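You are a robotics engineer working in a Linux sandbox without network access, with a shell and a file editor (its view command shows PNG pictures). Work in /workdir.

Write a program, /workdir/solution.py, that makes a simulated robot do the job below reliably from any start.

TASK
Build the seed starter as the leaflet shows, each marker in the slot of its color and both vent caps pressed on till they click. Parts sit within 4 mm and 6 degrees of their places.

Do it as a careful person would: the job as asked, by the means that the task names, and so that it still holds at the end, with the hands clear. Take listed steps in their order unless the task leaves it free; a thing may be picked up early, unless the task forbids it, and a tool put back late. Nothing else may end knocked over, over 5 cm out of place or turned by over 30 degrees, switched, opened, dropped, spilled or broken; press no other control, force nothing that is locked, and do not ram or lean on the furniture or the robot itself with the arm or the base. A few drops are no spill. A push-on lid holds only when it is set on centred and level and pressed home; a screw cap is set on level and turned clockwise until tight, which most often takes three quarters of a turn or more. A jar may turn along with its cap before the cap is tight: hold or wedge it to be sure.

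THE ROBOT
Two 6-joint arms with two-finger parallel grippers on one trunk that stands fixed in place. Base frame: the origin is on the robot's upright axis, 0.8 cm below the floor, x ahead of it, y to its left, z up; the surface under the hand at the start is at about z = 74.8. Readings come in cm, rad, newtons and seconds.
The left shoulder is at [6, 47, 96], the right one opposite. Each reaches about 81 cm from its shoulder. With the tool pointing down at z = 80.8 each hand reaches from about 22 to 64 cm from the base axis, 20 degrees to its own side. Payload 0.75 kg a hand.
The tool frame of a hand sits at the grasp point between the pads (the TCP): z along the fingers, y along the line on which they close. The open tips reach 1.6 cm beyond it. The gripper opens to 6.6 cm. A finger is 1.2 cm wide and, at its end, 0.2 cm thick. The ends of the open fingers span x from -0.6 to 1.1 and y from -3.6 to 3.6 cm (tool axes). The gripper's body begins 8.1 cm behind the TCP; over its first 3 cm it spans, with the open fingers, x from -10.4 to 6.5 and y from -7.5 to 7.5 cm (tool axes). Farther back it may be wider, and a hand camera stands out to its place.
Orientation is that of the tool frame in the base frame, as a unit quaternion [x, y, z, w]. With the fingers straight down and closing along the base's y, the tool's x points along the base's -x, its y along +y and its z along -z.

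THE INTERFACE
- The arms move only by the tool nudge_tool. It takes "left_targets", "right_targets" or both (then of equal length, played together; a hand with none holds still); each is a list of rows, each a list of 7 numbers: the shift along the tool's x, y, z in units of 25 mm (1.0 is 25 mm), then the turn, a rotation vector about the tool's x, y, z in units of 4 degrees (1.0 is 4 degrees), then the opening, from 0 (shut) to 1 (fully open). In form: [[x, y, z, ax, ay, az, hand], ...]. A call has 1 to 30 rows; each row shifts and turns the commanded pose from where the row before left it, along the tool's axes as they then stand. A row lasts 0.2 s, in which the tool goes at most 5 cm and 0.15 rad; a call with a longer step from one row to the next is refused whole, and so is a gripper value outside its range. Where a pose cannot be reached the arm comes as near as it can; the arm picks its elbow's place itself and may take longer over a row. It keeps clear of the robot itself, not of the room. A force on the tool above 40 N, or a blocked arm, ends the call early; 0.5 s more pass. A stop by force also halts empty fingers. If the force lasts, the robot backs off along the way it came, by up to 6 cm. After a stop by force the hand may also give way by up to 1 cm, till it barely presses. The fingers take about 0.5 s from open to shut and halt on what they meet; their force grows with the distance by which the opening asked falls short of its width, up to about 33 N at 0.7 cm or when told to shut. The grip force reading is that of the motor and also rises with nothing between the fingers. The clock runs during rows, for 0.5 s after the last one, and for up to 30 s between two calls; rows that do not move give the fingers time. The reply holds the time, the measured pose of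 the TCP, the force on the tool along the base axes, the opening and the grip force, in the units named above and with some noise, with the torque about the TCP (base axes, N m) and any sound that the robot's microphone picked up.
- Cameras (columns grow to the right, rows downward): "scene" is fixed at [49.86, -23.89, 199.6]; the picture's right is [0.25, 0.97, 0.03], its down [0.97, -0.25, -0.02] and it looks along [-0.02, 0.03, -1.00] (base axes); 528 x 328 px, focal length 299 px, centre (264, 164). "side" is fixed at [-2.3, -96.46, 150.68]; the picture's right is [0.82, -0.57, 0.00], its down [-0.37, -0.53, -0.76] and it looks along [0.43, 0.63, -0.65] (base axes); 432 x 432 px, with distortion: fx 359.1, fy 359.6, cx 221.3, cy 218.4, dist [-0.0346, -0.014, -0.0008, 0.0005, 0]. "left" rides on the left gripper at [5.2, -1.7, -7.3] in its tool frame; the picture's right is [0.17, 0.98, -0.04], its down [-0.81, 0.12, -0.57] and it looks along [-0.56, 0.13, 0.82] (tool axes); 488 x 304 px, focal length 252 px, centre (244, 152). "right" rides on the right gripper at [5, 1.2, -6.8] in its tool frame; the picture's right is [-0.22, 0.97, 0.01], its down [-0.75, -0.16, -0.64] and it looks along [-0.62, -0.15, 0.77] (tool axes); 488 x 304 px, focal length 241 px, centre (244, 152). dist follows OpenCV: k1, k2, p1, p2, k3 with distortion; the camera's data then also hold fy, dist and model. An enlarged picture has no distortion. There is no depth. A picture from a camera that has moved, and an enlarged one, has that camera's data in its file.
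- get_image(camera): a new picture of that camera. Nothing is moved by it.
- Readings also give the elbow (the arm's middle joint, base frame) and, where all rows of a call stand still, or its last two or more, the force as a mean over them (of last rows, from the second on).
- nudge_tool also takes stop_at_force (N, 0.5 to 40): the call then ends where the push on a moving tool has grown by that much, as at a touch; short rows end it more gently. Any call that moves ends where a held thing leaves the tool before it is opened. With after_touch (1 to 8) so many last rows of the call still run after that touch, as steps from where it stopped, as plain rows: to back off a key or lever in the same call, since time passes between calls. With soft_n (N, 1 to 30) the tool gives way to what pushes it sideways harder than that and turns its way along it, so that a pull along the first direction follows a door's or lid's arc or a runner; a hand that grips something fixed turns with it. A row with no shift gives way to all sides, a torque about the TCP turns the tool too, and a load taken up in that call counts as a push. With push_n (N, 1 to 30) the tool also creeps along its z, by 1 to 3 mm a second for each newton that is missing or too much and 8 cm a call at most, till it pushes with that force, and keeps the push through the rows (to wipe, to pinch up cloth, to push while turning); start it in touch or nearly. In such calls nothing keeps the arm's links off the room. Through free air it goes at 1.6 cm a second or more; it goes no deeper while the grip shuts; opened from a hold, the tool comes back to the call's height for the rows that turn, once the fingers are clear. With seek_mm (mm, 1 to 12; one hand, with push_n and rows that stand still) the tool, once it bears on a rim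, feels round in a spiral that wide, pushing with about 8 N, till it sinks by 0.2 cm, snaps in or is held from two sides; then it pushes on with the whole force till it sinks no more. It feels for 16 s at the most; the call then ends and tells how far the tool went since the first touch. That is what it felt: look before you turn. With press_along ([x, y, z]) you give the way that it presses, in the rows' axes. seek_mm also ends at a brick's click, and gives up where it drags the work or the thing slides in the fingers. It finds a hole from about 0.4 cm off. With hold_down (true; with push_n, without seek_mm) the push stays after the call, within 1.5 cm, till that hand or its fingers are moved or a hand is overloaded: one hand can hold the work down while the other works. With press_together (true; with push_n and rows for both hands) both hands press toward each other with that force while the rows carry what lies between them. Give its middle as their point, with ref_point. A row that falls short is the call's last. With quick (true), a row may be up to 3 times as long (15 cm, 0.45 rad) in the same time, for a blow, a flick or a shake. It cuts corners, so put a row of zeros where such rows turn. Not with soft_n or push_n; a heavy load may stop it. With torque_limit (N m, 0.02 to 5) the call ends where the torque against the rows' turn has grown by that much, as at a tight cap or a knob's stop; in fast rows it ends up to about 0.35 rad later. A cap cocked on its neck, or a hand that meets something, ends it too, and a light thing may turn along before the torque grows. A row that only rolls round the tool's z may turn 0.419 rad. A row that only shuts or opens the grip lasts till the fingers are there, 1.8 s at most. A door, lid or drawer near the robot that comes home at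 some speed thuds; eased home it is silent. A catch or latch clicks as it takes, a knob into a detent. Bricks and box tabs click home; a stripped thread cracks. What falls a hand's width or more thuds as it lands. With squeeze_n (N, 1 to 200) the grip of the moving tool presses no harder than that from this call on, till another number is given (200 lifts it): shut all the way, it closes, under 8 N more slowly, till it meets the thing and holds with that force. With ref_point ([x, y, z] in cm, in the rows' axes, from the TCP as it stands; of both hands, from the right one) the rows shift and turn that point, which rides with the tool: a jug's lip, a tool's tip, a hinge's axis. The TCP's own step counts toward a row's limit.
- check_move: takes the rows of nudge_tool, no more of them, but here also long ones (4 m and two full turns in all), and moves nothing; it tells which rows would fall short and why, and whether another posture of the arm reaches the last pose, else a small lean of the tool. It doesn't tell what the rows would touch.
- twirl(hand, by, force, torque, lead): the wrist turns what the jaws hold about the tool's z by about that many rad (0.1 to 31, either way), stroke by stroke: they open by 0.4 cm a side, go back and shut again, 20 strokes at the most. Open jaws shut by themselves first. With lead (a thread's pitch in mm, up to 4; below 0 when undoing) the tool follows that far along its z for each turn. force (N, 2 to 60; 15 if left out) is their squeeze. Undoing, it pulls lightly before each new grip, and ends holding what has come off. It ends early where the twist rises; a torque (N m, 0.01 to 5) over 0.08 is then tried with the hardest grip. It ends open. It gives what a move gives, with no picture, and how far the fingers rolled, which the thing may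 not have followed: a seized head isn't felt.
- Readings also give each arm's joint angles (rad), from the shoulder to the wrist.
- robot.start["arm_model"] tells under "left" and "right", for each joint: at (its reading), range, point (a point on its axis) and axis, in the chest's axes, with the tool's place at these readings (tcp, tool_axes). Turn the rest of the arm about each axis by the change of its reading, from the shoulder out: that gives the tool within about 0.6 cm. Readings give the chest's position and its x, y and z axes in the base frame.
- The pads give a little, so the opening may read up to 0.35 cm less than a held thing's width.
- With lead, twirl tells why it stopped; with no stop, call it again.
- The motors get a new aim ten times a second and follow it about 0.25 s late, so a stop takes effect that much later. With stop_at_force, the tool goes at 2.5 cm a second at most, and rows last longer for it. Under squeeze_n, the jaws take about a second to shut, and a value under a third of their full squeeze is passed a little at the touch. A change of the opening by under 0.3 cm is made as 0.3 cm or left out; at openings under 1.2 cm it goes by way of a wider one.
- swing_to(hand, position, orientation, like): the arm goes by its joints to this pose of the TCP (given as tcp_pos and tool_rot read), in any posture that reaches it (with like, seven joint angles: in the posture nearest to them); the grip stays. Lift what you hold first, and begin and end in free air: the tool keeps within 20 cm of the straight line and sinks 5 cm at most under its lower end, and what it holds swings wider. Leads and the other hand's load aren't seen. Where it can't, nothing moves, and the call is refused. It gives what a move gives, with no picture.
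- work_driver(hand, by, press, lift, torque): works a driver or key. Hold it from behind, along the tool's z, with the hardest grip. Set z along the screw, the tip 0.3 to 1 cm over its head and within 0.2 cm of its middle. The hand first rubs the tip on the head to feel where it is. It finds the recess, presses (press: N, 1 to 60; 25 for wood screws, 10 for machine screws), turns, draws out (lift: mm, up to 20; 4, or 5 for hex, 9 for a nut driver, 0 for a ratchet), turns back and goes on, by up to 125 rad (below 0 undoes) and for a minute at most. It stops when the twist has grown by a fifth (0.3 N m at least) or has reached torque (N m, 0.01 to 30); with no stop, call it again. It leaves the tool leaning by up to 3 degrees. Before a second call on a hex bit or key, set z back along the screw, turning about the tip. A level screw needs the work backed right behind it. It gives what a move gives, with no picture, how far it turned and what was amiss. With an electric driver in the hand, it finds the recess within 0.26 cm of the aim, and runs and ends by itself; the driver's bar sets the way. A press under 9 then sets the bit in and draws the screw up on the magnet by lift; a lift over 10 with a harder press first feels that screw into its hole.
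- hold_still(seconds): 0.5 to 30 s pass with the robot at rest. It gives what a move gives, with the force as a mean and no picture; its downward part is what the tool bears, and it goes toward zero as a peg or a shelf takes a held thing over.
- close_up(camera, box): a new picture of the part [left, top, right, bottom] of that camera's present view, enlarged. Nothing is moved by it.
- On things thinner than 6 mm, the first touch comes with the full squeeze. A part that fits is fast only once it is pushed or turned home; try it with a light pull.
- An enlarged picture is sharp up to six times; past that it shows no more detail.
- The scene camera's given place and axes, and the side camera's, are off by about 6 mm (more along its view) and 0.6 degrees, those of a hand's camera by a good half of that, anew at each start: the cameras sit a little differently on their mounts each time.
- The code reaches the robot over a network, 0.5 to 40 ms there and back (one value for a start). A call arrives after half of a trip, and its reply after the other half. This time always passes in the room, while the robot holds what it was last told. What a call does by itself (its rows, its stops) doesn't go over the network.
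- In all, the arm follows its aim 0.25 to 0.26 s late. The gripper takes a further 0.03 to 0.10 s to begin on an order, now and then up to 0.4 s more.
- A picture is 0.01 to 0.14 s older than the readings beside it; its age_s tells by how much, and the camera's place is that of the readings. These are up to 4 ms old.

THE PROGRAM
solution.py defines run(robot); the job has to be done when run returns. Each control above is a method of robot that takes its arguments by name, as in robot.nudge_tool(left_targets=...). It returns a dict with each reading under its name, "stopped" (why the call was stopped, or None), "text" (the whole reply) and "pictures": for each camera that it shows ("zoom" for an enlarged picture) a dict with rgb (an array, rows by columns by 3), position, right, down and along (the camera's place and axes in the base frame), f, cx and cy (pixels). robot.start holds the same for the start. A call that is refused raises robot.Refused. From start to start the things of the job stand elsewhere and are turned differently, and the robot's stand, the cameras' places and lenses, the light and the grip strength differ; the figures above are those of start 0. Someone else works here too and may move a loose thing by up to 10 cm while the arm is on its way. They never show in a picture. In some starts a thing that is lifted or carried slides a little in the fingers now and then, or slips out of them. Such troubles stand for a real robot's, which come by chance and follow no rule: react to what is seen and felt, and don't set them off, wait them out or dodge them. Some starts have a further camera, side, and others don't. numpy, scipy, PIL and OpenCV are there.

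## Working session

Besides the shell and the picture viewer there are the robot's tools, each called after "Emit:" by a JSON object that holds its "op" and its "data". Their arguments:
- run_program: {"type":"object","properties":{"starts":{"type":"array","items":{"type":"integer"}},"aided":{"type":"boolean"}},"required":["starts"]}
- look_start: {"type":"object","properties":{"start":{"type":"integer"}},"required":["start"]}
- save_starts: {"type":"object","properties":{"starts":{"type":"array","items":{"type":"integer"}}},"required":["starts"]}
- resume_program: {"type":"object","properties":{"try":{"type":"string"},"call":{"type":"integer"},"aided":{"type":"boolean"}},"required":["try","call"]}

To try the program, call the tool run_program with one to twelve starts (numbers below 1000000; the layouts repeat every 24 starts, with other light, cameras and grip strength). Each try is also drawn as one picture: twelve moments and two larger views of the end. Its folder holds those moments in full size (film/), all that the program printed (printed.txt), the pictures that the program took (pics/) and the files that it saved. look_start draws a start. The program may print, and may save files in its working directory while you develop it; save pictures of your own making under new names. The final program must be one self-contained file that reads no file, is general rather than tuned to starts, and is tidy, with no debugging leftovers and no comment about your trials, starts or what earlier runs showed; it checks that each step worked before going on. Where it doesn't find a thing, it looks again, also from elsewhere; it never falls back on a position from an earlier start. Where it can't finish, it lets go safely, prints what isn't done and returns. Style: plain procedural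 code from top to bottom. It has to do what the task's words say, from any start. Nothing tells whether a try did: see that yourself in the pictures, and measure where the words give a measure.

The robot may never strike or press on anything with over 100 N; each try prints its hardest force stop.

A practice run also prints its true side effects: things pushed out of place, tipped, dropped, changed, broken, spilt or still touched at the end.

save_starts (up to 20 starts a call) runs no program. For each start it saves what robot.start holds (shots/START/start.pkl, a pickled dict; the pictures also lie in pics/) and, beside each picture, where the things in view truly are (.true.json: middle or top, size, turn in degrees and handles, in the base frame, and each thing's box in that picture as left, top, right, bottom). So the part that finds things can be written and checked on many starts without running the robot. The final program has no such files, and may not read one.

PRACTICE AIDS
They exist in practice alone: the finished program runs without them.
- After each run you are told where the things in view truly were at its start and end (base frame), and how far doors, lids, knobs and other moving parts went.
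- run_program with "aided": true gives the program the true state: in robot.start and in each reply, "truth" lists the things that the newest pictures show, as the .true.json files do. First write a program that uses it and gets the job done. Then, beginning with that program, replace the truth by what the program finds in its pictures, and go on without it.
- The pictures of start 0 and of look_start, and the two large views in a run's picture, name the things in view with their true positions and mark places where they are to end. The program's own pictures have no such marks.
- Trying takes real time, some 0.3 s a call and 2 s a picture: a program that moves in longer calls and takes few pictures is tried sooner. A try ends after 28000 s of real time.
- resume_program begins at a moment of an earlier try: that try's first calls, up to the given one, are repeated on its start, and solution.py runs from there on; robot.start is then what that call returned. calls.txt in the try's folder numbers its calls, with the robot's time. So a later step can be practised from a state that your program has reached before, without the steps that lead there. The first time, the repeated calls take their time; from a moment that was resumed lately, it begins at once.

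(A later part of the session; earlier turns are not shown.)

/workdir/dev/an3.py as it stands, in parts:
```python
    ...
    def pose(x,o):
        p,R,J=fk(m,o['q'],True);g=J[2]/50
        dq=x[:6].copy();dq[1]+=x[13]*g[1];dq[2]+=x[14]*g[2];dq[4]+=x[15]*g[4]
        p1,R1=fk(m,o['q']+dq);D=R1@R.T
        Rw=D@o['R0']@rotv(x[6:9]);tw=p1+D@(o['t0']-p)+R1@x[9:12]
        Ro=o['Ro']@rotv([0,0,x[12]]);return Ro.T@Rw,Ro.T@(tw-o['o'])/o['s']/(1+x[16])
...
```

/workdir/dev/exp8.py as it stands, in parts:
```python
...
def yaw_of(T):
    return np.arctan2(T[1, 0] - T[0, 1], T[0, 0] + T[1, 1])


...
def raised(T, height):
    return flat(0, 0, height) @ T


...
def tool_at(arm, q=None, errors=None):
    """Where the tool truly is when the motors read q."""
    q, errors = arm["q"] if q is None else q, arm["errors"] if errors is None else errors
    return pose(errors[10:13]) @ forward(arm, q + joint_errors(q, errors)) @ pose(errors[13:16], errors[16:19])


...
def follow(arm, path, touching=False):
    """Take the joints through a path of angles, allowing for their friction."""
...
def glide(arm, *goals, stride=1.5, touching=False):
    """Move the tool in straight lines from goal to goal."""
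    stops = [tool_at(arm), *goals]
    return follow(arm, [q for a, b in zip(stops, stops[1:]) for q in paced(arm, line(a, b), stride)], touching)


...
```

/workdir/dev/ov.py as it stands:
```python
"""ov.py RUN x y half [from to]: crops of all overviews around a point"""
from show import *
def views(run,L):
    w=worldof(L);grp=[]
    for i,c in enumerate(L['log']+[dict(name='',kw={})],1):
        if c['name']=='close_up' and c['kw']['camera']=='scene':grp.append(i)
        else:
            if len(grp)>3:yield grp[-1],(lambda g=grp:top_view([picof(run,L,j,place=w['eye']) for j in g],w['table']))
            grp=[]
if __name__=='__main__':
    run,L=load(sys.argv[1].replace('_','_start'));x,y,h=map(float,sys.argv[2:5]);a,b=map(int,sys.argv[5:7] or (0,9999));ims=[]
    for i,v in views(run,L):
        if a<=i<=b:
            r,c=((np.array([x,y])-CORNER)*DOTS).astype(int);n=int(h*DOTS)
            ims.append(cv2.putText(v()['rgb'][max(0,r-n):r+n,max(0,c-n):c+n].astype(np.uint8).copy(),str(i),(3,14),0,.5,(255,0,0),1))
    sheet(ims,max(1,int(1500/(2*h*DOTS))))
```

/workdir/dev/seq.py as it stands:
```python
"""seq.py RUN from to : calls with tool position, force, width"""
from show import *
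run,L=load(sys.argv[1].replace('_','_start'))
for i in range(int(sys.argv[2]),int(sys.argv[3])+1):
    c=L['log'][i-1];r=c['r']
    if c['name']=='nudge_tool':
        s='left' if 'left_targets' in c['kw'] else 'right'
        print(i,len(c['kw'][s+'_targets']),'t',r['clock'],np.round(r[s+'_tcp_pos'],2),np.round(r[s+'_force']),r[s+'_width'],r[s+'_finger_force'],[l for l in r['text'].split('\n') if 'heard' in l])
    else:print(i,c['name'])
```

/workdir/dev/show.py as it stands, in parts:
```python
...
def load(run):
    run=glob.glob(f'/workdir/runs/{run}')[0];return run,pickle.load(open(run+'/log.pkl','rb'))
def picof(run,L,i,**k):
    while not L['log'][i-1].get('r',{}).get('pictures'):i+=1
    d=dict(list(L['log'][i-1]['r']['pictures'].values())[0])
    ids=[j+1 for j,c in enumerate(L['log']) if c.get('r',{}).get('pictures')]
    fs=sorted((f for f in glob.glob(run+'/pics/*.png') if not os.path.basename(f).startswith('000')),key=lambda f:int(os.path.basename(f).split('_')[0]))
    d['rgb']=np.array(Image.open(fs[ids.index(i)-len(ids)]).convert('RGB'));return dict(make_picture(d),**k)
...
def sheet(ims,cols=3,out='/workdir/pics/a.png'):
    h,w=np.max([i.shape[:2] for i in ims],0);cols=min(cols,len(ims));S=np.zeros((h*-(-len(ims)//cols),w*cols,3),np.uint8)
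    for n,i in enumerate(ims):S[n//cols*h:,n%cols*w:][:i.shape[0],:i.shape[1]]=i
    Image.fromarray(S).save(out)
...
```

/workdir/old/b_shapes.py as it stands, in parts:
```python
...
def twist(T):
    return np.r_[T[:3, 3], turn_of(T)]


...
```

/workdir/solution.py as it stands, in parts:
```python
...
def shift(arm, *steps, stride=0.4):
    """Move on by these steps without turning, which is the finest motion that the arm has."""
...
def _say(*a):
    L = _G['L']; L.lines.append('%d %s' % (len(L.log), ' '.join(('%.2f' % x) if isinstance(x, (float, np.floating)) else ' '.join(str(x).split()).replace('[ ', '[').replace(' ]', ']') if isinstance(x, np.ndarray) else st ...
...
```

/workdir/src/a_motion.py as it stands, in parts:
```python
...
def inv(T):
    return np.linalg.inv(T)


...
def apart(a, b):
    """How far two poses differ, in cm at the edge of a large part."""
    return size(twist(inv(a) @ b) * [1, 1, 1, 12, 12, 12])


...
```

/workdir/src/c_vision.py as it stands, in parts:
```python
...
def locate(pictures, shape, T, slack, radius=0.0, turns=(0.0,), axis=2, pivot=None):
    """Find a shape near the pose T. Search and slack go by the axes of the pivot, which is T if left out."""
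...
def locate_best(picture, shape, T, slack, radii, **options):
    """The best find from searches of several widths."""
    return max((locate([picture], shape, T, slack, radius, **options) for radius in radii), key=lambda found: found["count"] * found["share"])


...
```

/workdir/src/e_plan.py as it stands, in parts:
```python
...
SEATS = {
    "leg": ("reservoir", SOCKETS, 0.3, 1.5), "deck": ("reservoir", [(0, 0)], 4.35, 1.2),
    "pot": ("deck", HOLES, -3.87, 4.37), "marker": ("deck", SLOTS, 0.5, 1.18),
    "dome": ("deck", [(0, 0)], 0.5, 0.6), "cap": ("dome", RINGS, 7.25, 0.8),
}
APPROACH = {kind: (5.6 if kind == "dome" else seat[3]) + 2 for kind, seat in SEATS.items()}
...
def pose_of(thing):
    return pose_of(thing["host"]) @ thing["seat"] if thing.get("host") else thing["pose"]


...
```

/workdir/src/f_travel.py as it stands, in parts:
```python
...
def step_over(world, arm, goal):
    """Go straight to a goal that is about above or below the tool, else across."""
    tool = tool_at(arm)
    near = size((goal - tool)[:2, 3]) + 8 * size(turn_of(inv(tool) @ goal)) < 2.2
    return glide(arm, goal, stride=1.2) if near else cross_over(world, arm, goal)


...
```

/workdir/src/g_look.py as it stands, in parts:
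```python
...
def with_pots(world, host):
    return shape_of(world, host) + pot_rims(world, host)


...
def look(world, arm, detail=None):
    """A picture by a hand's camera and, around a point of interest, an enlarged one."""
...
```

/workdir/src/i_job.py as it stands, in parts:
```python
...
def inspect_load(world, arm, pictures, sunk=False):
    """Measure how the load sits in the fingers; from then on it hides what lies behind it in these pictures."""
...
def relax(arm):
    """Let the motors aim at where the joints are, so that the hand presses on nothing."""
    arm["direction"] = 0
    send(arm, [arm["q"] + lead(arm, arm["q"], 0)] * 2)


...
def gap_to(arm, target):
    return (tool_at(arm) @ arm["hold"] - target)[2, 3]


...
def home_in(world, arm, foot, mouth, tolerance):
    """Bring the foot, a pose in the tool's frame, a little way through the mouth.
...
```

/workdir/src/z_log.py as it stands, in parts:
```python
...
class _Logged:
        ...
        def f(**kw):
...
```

```bash
cd /workdir && sed -n '360,460p' runs/048_start107/trace.txt | grep -v recheck | cut -c1-125
```

```text
587 SURVEY 22
589     fit#453 spot_host 0.71 272 [-0.12 0.03 -0.12] [0. 0.2 0.5]
589 PICK dome right [63. -33.] lean 0.13 w 1.43 to 0
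591     fit#454 spot 1.00 175 [0.07 0.02 -0.17] [-0. -0.2 -0.]
593     fit#455 spot 0.94 165 [-0.05 0. 0.07] [-0.1 -0.1 -0.]
595  picked width 1.44
597     fit#456 load 0.92 140 [-0. 0.02 -0.02] [0.1 0.2 0.]
599     fit#458 load 0.87 103 [-0. 0.01 0.01] [-0. -0.1 0.]
603     fit#462 load 0.86 128 [-0.01 -0. -0.] [-0.1 0. -0.1]
607     fit#465 load 0.84 106 [-0.01 0. 0.] [0. 0. 0.]
607     fit#467 seat_through_dome 0.53 119 [-0.27 0.42 0.02] [0. -0. -0.]
611    NOT HOMED 2 [0.97 0.05 2.16]
615     fit#469 SLID 0.75 83 [-0.65 0.06 -0.02] [0.8 6.2 1.2]
619     fit#473 SLID 0.83 95 [-0.09 0.1 0.1] [0.4 0.3 -0.6]
623     fit#476 load 0.83 85 [-0. -0.01 -0.] [-0.1 0. -0.]
640     fit#480 load 0.79 73 [0.02 -0.04 -0.02] [-0.3 -0.1 -0.1]
644     fit#484 SLID 0.83 124 [0.07 -0.06 -0.57] [-0.3 0. -0.9]
644     fit#485 seat_through_dome 0.64 142 [-0.14 -0.31 -0.03] [0. -0. -0.]
648    NOT HOMED 2 [0.18 0.63 2.01]
653     fit#487 SLID 0.72 78 [0.46 0.09 0.24] [0.8 -2.6 0.4]
657     fit#489 load 0.60 72 [-0.03 0.01 -0.01] [0.1 0.2 -0.1]
657     fit#491 seat_through_dome 0.56 125 [0.15 -0.03 0.01] [0. 0. -0.]
670    NOT HOMED 11 [0.17 0.08 0.74]
674     fit#492 load 0.56 57 [0.05 -0.02 0.13] [-0.1 -0.4 -0.2]
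678     fit#496 load 0.67 90 [0.09 -0.01 0.04] [-0.1 -0.7 -0.3]
682     fit#499 load 0.66 92 [-0.01 -0. 0.01] [-0. -0. -0.]
682     fit#501 seat_through_dome 0.56 127 [0.22 0.38 0.03] [0. -0. -0.]
695    NOT HOMED 11 [0.22 -0.22 0.58]
699     fit#502 load 0.60 73 [0.1 -0.1 0.03] [-0.7 -0.8 -0.2]
703     fit#507 SLID 0.66 94 [0.01 -0.01 0.02] [-0.1 -0.2 -0.1]
707     fit#510 load 0.64 75 [0. 0.02 0.01] [0.1 -0.1 0.1]
724     fit#515 SLID 0.79 101 [-0.07 -0.02 -0.45] [-0.2 0.3 0.4]
728     fit#517 load 0.86 128 [0.02 0.02 -0.02] [0.2 0. 0.]
728     fit#519 seat_through_dome 0.57 124 [0.06 -0.4 -0.01] [0. -0. -0.]
732    NOT HOMED 2 [0.23 0.16 2.18]
737     fit#521 SLID 0.79 88 [-0.48 -0. 0.49] [0.2 4.7 0.6]
741     fit#524 load 0.83 91 [-0.01 0.01 0.01] [0. 0. 0.1]
745     fit#527 load 0.76 82 [-0.01 0.04 0.04] [0.2 -0.2 0.8]
745     fit#529 seat_through_dome 0.65 147 [0.04 -0.08 -0.02] [0. 0. 0.]
751    pecks 4 bite [0.36 0.26 0.22] [-5. -7. 5.]
752   TEXT the right : [0.06, 0.06, -0.06]
753    felt [0.66 0.46 0.75 0.02 -0.03 0.02] [1. 0. 2.]
757     fit#531 SLID 0.78 107 [-0.11 0. 0.02] [0.1 0.7 -0.]
761     fit#533 load 0.75 80 [0. -0.02 -0.01] [-0.1 -0.1 -0.1]
761     fit#535 seat_through_dome 0.61 136 [-0.02 0.02 -0.] [0. 0. 0.]
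765    pecks 2 bite [0.34 0.33 0.21] [-5. -8. 6.]
766   TEXT the right : [0.16, 0.27, -0.24]
767    felt [0.68 0.65 0.56 0.02 -0.03 0.] [-1. -1. 3.]
768   TEXT the right : [-0.02, -0.06, -0.04]
769    felt [0.88 0.77 0.54 0.04 -0.05 0.] [2. 4. 2.]
773     fit#536 load 0.67 83 [-0.35 -0.07 0.02] [-0.6 2.5 0.2]
777     fit#539 load 0.83 75 [-0.07 0.03 0.04] [0.1 0.5 -0.8]
777     fit#541 seat_through_dome 0.71 159 [0.14 0.19 0.01] [-0. 0. 0.]
782    pecks 3 bite [0.18 0.1 0.12] [-6. -10. 7.]
783   TEXT the right : [-0.04, -0.12, -0.13]
784    felt [0.25 0.28 0.57 0.03 -0.02 -0.01] [2. 4. 2.]
788     fit#542 load 0.89 122 [-0.18 0.07 -0.02] [0.4 1.4 -0.1]
792     fit#545 load 0.84 97 [-0. -0.01 -0.01] [-0.1 0.1 -0.1]
792     fit#547 seat_through_dome 0.55 114 [-0.25 -0.22 0.01] [0. 0. 0.]
796    pecks 2 bite [0.27 0.3 0.09] [-3. -5. 4.]
797   TEXT the right : [0.0, -0.1, -0.11]
798    felt [0.46 0.49 0.56 0.03 -0.03 -0.01] [-0. -0. 2.]
800  place FAILED
802     fit#548 load 0.92 68 [-0.18 -0. -0.02] [-0. 1.5 -0.1]
804    set 0.70 [5. 2. -0.]
807  set_down ok
820 SURVEY 24 red(32,2 lying) lime(44,4 lying) red z4.7 t1.25 lime z7.2 t2.05
822 EXAMINE red 1.00 49 [34.38 1.77 79.42] 1.58
825 EXAMINE lime 0.84 41 [41.56 2.98 79.28] 1.66
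825 PICK red left [32. 2.] lean 1.50 w 2.85 to None
827     fit#670 spot 0.94 49 [-0.25 0.58 0.17] [9.6 1.2 10.2]
831     fit#671 spot 0.95 52 [-0.05 0.02 0.01] [0.2 -0.1 0.7]
839  PICK FAILED width 1.20
852 SURVEY 22 leg(29,-5) leg(31,-11) pot(34,-10) pot(33,-4) orange(35,-14) red(32,4 lying) lime(44,4 lying) red z0.1 t1.57 li
```

```bash
cd /workdir && sed -n '360,375p' runs/048_start107/trace.txt | grep recheck | cut -c1-125; python3 dev/seq.py 048_107 602 614 | cut -c1-100; python3 dev/show.py 048_107 453 464 467 470 465 485
```

```text
600     fit#460 recheck 0.40 38 [0.31 0.38 -0.] [-0. -0. 0.4]
601     fit#461 recheck 0.35 166 [-0.06 0.01 0.] [-0. -0. 0.4]
604     fit#464 recheck 0.49 51 [0.3 -0.28 -0.] [0. -0. 0.4]
602 5 t 896.3 [35.35 -9.15 95.11] [-4. -7. -3.] 1.44 31.8 []
603 get_image
604 close_up
605 8 t 899.0 [40.98 -4.9  95.03] [ -8. -10.  -4.] 1.44 32.1 []
606 4 t 900.3 [40.95 -4.92 93.72] [1. 1. 2.] 1.44 32.0 []
607 get_image
608 7 t 902.5 [40.88 -4.34 90.58] [ 2.  1. 10.] 1.5 31.4 []
609 7 t 904.4 [41.05 -4.55 90.35] [-3. -6. 14.] 1.55 31.7 []
610 7 t 906.3 [41.34 -4.69 90.13] [-4. -9. 21.] 1.55 32.5 []
611 7 t 908.2 [41.31 -4.7  90.11] [ -4. -11.  25.] 1.57 32.3 []
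612 2 t 909.1 [41.33 -4.68 90.14] [ 4.  1. 20.] 1.57 31.8 []
613 9 t 911.5 [40.21 -4.73 91.72] [-0. -0. -4.] 1.46 31.9 []
614 10 t 914.0 [ 36.71 -10.5   93.31] [ 6. 12. -1.] 1.46 32.1 []
```

View /workdir/pics/a.png

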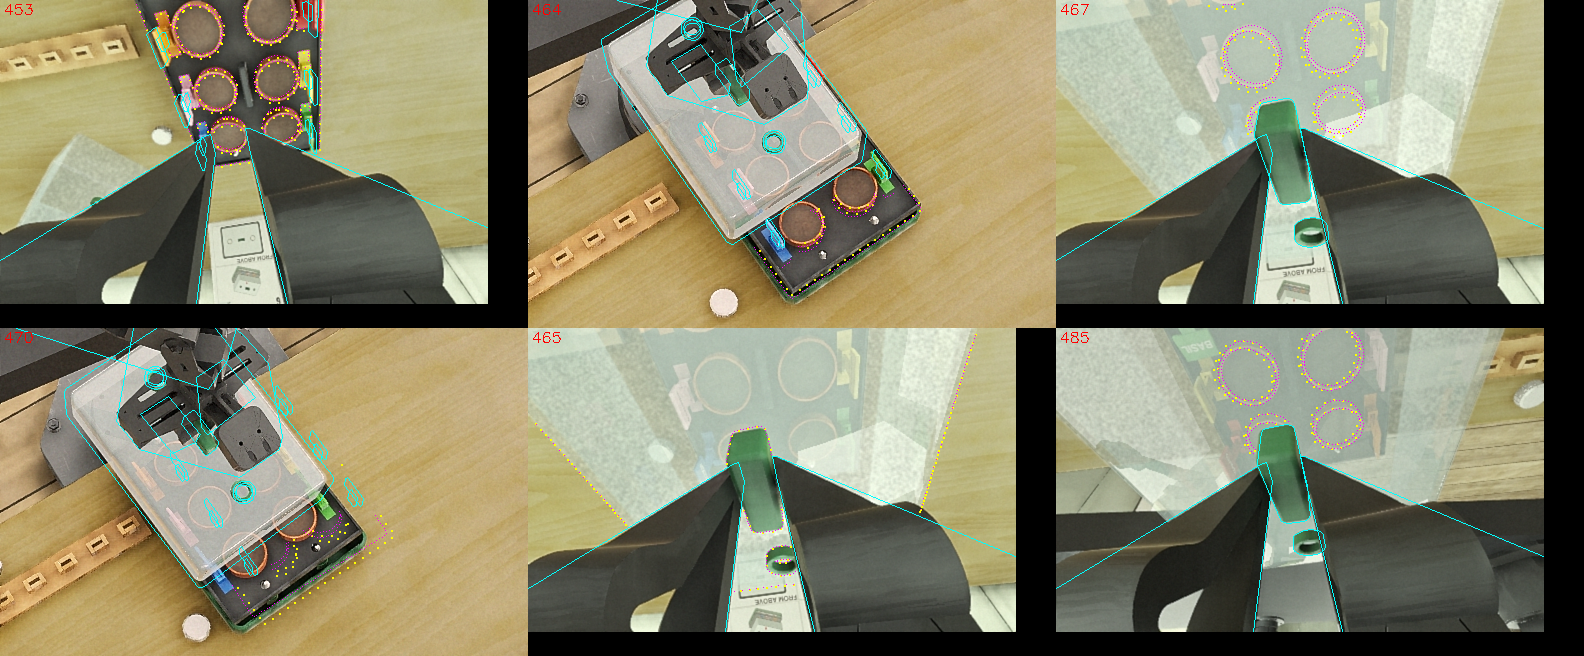

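```bash
cd /workdir && grep -n "def dome_shape" -A10 src/b_shapes.py; grep -n "^SLOTS\|^HOLES\|^RINGS" src/b_shapes.py; grep -n "def marker_shape" -A5 src/b_shapes.py; cat > dev/domeoff.py <<'E'
"""offset of the held dome from its seat at the last look before it goes down"""
import sys,glob;sys.path.insert(0,'/workdir/dev')
from show import *
for d in sorted(sum([glob.glob('/workdir/runs/%s_start*'%p) for p in sys.argv[1:]],[])):
    try:L=pickle.load(open(d+'/log.pkl','rb'))
    except Exception:continue
    F=L['fits'];ks=[k for k,f in enumerate(F) if f['who']=='seat_through_dome']
    if not ks:continue
    k=ks[0];m=twist(inv(F[k]['r']['pose'])@F[k-2]['r']['pose']);M=inv(F[k]['r']['pose'])@F[k-2]['r']['pose'];c=F[k]['at'];side=L['log'][c-1]['kw']['camera']
    print(d[-12:],m[:3].round(2),'tilt',M[:2,2].round(3),'yaw %.3f'%((yaw_of(M)+1.57)%np.pi-1.57),'corr',twist(inv(F[k]['T'])@F[k]['r']['pose'])[:2].round(2),'F',L['log'][c]['r'][side+'_force'][2],[L['log'][j]['r'][side+'_width'] for j in (c-2,c)])
E
python3 dev/domeoff.py '03[4-6]' 044 048
```

```text
95:def dome_shape():
96-    handle = np.vstack([block(2.17, 0.75, [7.35, 9.3], rounding=0.3), block(1.97, 0.55, [7.25, 9.5], rounding=0.15)])
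97-    return [piece(handle, "green"), piece(block(12.0, 8.5, [0, 7.05], rounding=0.6), "pale", 0)] + spread([ring_shape()] * 2, RINGS)
98-
99-
100-def leg_shape():
101-    return [piece(lathe((0.65, 0), (0.7, 0.05), (0.7, 3.95), (0.65, 4.0)), "pale"), piece(lathe((0.42, 3.7), (0.42, 4.6), (0.15, 5.2)), "pale")]
102-
103-
104-def pot_shape():
105-    return [piece(lathe((1.84, 0), (2.28, 4.85)), "clay"), piece(lathe((2.5, 4.85), (2.5, 6.2)), "clay"),
12:HOLES = [(x, y) for y in (3.6, -3.6) for x in (-6.8, 0.0, 6.8)]
13:SLOTS = [(x, y) for y in (7.18, -7.18) for x in (-6.8, 0.0, 6.8)]
14:RINGS = [(-7.5, 0.0), (7.5, 0.0)]
109:def marker_shape(colour):
110-    return [piece(block(0.6, 0.15, [0, 3.6]), colour), piece(block(1.5, 0.15, [3.4, 5.6]), colour)]
111-
112-
113-def cap_shape():
114-    return [piece(lathe((1.55, 0), (1.55, 1.17), (1.35, 1.37)), "pale"), piece(lathe((1.48, 1.3)), "white", 2)]
/036_start70 [-0.19 -0.02  7.29] tilt [0.005 0.002] yaw -0.002 corr [-0.02 -0.05] F 1.3 [1.52, 1.52]
/036_start71 [-0.14 -0.08  6.88] tilt [0.011 0.002] yaw -0.002 corr [0.02 0.03] F 1.5 [1.43, 1.43]
/036_start72 [-0.25  0.05  6.9 ] tilt [ 0.018 -0.   ] yaw 0.004 corr [0.07 0.03] F 1.4 [1.58, 1.58]
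/044_start74 [ 0.2  -0.15  6.83] tilt [-0.007  0.002] yaw -0.004 corr [-0.06  0.1 ] F 0.9 [1.41, 1.41]
/044_start80 [ 0.49 -0.12  7.47] tilt [-0.008  0.003] yaw 0.009 corr [-0.11  0.01] F 0.8 [1.48, 1.48]
/044_start82 [ 0.22 -0.06  6.94] tilt [0.002 0.005] yaw -0.006 corr [-0.05 -0.04] F 0.9 [1.48, 1.48]
/044_start84 [0.   0.04 6.95] tilt [0.001 0.002] yaw 0.007 corr [-0.04 -0.08] F 1.9 [1.47, 1.47]
048_start106 [-0.11 -0.03  6.91] tilt [0.002 0.003] yaw 0.001 corr [-0.01 -0.01] F 1.9 [1.5, 1.5]
048_start107 [ 0.26 -0.44  6.79] tilt [0.003 0.001] yaw 0.003 corr [-0.27  0.42] F 10.4 [1.44, 1.5]
048_start108 [ 0.   -0.57  6.88] tilt [-0.001 -0.002] yaw 0.003 corr [-0.01  0.55] F 1.0 [1.47, 1.47]
048_start109 [ 0.   -0.17  6.79] tilt [-0.006  0.009] yaw -0.003 corr [0.01 0.05] F 0.9 [1.4, 1.4]
048_start110 [ 0.24 -0.08  7.28] tilt [ 0.01  -0.001] yaw 0.000 corr [-0.5   0.08] F 1.4 [1.58, 1.58]
048_start111 [-0.01 -0.38  6.89] tilt [0.011 0.019] yaw -0.003 corr [-0.06  0.37] F -0.5 [1.42, 1.42]
```

```bash
cd /workdir && for s in 048_start107 048_start108 048_start111 044_start84; do n=$(grep -n 'PICK dome' runs/$s/trace.txt | head -1 | cut -d: -f1); sed -n "$((n-2)),$((n+14))p" runs/$s/trace.txt | grep 'recheck\|through\|spot_host' | cut -c1-100; echo; done; python3 dev/show.py 048_107 460 464;  cp pics/a.png pics/b.png; python3 - <<'E'
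import cv2
a=cv2.imread('/workdir/pics/b.png')[:,:1056];cv2.imwrite('/workdir/pics/b.png',cv2.resize(a,None,fx=1.5,fy=1.5,interpolation=cv2.INTER_CUBIC))
E
```

```text
589     fit#453 spot_host 0.71 272 [-0.12 0.03 -0.12] [0. 0.2 0.5]
600     fit#460 recheck 0.40 38 [0.31 0.38 -0.] [-0. -0. 0.4]
601     fit#461 recheck 0.35 166 [-0.06 0.01 0.] [-0. -0. 0.4]
604     fit#464 recheck 0.49 51 [0.3 -0.28 -0.] [0. -0. 0.4]
607     fit#467 seat_through_dome 0.53 119 [-0.27 0.42 0.02] [0. -0. -0.]
616     fit#470 recheck 0.16 13 [-0.9 -0.11 0.] [-0. -0. -2.]

567     fit#465 spot_host 0.77 205 [-0.01 0.04 -0.01] [-0.2 -0.2 0.1]
579     fit#472 recheck 0.55 84 [0.03 -0.47 -0.] [0. 0. 0.1]
582     fit#475 seat_through_dome 0.50 73 [-0.01 0.55 0.01] [-0. 0. -0.]
590     fit#478 seat_through_dome 0.37 68 [0.04 -0.04 0.02] [-0. 0. -0.]

670     fit#499 spot_host 0.75 221 [-0.07 0.05 0.03] [0. 0.1 0.3]
681     fit#506 recheck 0.65 80 [0.14 -0.37 0.] [0. -0. 0.9]
684     fit#509 seat_through_dome 0.59 79 [-0.06 0.37 0.04] [0. -0. 0.]
691     fit#512 seat_through_dome 0.31 58 [0.07 0.1 0.] [0. 0. -0.1]

702     fit#501 spot_host 0.75 303 [-0.02 0.01 -0.09] [0. -0.1 0.4]
714     fit#508 recheck 0.57 77 [0.04 0.07 0.] [0. 0. 0.3]
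717     fit#511 seat_through_dome 0.48 111 [-0.04 -0.08 -0.] [-0. -0. -0.]
724     fit#514 seat_through_dome 0.31 90 [-0.17 -0.19 0.01] [-0. 0. -0.]
```

View /workdir/pics/b.png

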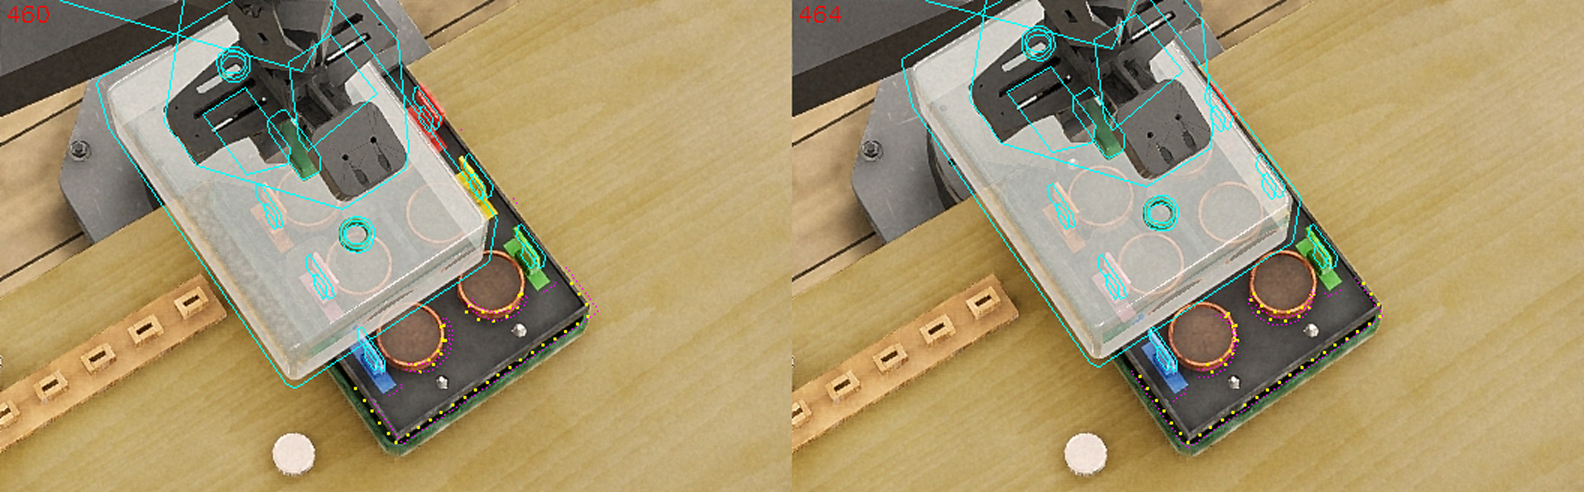

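```bash
cd /workdir && cat > /tmp/w.py <<'E'
import sys;sys.path.insert(0,'/workdir/dev')
from show import *
run,L=load('048_start107');ims=[]
G=L['log']
for i in range(612,800):
    if G[i-1]['name']=='close_up' and G[i-2]['name']=='get_image':
        p=picof(run,L,i);ims.append(cv2.putText(p['rgb'].astype(np.uint8)[:,100:440].copy(),str(i),(3,14),0,.5,(255,0,0),1))
sheet(ims[:12],4)
E
python3 /tmp/w.py; python3 dev/seq.py 048_107 618 640 | grep -v 'close\|get_' | cut -c1-70
```

```text
618 10 t 918.8 [ 35.28 -10.77  93.82] [2. 0. 2.] 1.46 31.9 []
622 5 t 922.5 [ 36.65 -11.2   94.42] [ 0.  2. -4.] 1.46 32.0 []
626 22 t 929.8 [  6.49 -22.2  101.78] [ 2.  5. -0.] 1.46 31.9 []
639 25 t 938.2 [ 34.91 -13.2   95.09] [0. 1. 1.] 1.46 32.3 []
```

View /workdir/pics/a.png

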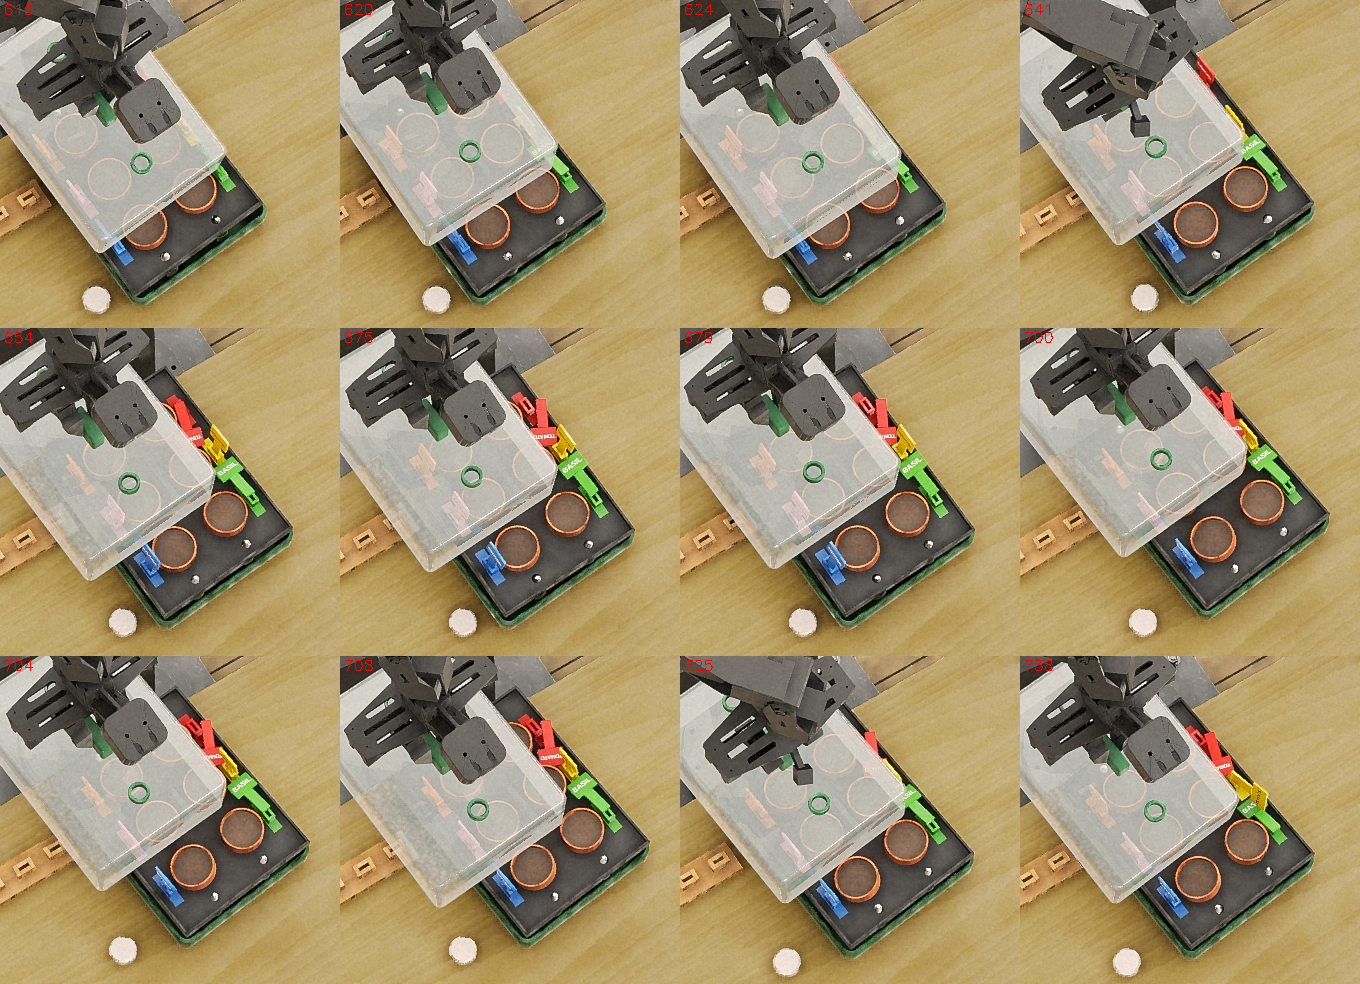

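```bash
cd /workdir && ./ed <<'E'
ed('g', '''    found = locate([view], with_pots(world, thing), T, (radius, radius, 0.002, 0.002, 0.002, 0.002 if upright else radius / 8), radius,
                   (0.0,) if upright else np.arange(-2 * round(radius), 2 * round(radius) + 1) * 0.03, pivot=pose(T[:3, 3]))
''', '''    found = locate_best(view, with_pots(world, thing), T, (radius, radius, 0.002, 0.002, 0.002, 0.002 if upright else radius / 8), (0, radius),
                        turns=(0.0,) if upright else np.arange(-2 * round(radius), 2 * round(radius) + 1) * 0.03, pivot=pose(T[:3, 3]))
''')
ed('i', '''def clicked(arm):''', '''def has_slid(arm):
    """Whether the load has moved in the fingers since it was measured, which shows in their opening."""
    return bool(arm["load"]) and abs(arm["width"] - arm["width seen"]) > 0.015


def clicked(arm):''',
'''    if found["share"] > 0.4:
        arm["hold"] = inv(tool) @ found["pose"]
''', '''    if found["share"] > 0.4:
        arm["hold"] = inv(tool) @ found["pose"]
    arm["width seen"] = arm["width"]
''',
'    if apart(before, pose_of(host)) < 0.4:\n', '    if apart(before, pose_of(host)) < (0.8 if host["kind"] == "deck" else 0.4):\n',
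'        if not follow(arm, path, start=start):\n', '        if has_slid(arm) or not follow(arm, path, start=start):\n',
('    kind, width = arm["load"]["kind"], arm["width"]', '    if gap_to(arm, target) < depth'), '''    kind = arm["load"]["kind"]
    depth = SEATS[kind][3] * world["scale"]
    if kind == "dome":
        over = home_in(world, arm, arm["hold"], raised(target, MARKER_HEIGHT * world["scale"] + 0.4), 0.12)
    else:
        over = step_over(world, arm, raised(target, APPROACH[kind]) @ inv(arm["hold"]))
    if not (over and home_in(world, arm, arm["hold"], raised(target, depth), 0.15 if kind == "pot" else 0.055)):
        return False
''',
'SCATTER[:None if kind == "marker" else 11]', 'SCATTER[:TRIES[kind]]',
'SCATTER = 0.1', 'TRIES = {"leg": 11, "deck": 11, "pot": 6, "marker": 17, "dome": 6, "cap": 11}\nSCATTER = 0.1',
'and still be in, and the offsets of', 'and still be in, how often it is tried in one grip, and the offsets of',
'''        relax(arm)
        glide(arm, raised(tool_at(arm), max(0, APPROACH[kind] - gap_to(arm, target))), stride=0.9)
''', '''        met_marker = kind == "dome" and 1.5 < gap_to(arm, target) < MARKER_HEIGHT
        relax(arm)
        glide(arm, raised(tool_at(arm), max(0, APPROACH[kind] - gap_to(arm, target))), stride=0.9)
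        inspect_load(world, arm, look(world, arm))
        if met_marker:
            break
''')
ed('e', '(5.6 if kind == "dome"', '(MARKER_HEIGHT if kind == "dome"')
ed('b', 'RINGS = ', 'MARKER_HEIGHT = 5.6\nRINGS = ', '[3.4, 5.6]), colour)]', '[3.4, MARKER_HEIGHT]), colour)]')
E
./mk; awk '$1>=100 && $1<=215' runs/048_start110/trace.txt | grep 'PICK\|slid\|TEXT\|SURV' | cut -c1-220
```

```text
101 PICK reservoir right [46. -16.] lean 0.13 w 0.62 to None
108    slid [-0.5 -1.06 0.26 -0.01 0.01 -0.02] [-0. -6. 5.]
122 SURVEY 22 cap(59,-27)
122  slide ok
122 PICK reservoir right [41. -11.] lean 0.13 w 0.62 to None
129    slid [-0.69 -0.87 0.25 0.01 0. -0.03] [-2. -9. 4.]
143 SURVEY 22
143  slide ok
143 PICK reservoir right [41. -11.] lean 0.13 w 0.62 to None
150    slid [-0.4 -0.64 0.23 0. -0. -0.03] [1. -3. 4.]
164 SURVEY 22
164  slide ok
164 PICK reservoir right [41. -11.] lean 0.13 w 0.62 to None
171    slid [-0.07 -0.33 0.31 -0. 0. -0.01] [3. 4. -5.]
185 SURVEY 22
185  slide ok
185 PICK leg right [28. -36.] lean 0.00 w 1.44 to 0
204   TEXT the right : [0.12, 0.09, -1.49] | stop 3 (right hand): it sank; the commanded pose is now the measured one
208 PICK leg right [33. -30.] lean 0.00 w 1.44 to 1
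```

```bash
cd /workdir && python3 dev/ov.py 048_110 40 -12 18 100 190; python3 dev/seq.py 048_110 127 131 | cut -c1-90
```

```text
127 4 t 211.8 [31.96 -6.5  77.71] [-4. -5.  2.] 2.36 0.1 []
128 4 t 213.7 [31.95 -6.42 77.74] [-4. -5.  2.] 0.37 32.5 []
129 7 t 215.6 [31.86 -6.19 77.75] [-2. -9.  4.] 0.4 33.1 []
130 2 t 216.5 [31.88 -6.2  77.75] [-2. -3.  5.] 0.4 32.9 []
131 2 t 217.4 [31.89 -6.21 77.75] [2. 3. 1.] 0.37 32.5 []
```

View /workdir/pics/a.png

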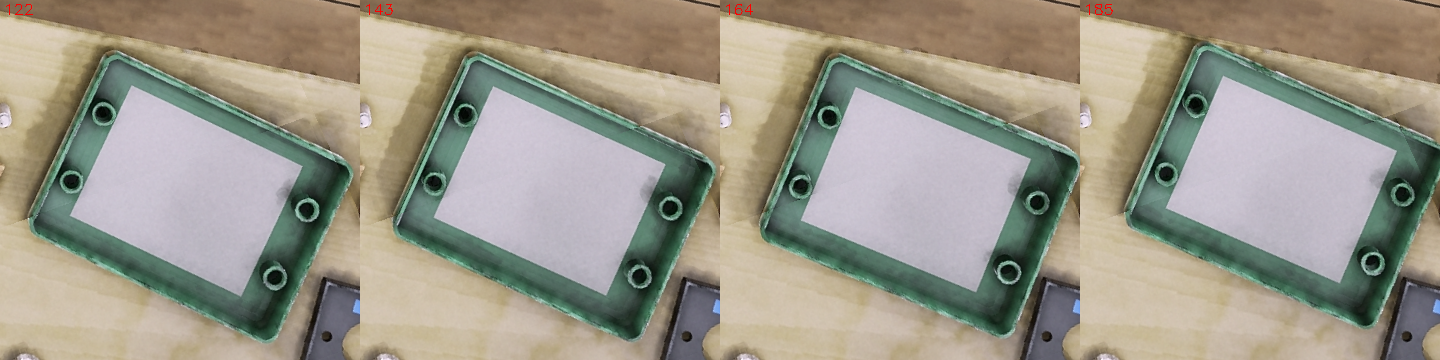

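```bash
cd /workdir && ./ed <<'E'
ed('i', '''    _say('   slid',''', '''    if done:
        shift(arm, ((way[-1] - tool_at(arm) @ arm["hold"])[:3, 3] * [1, 1, 0]).clip(-1.2, 1.2))
    _say('   slid',''', '"""Draw the load over the table."""', '"""Draw the load over the table, and on by as much as the soft arm has fallen short."""')
E
./mk; grep -c has_slid solution.py
```

```text
2
```

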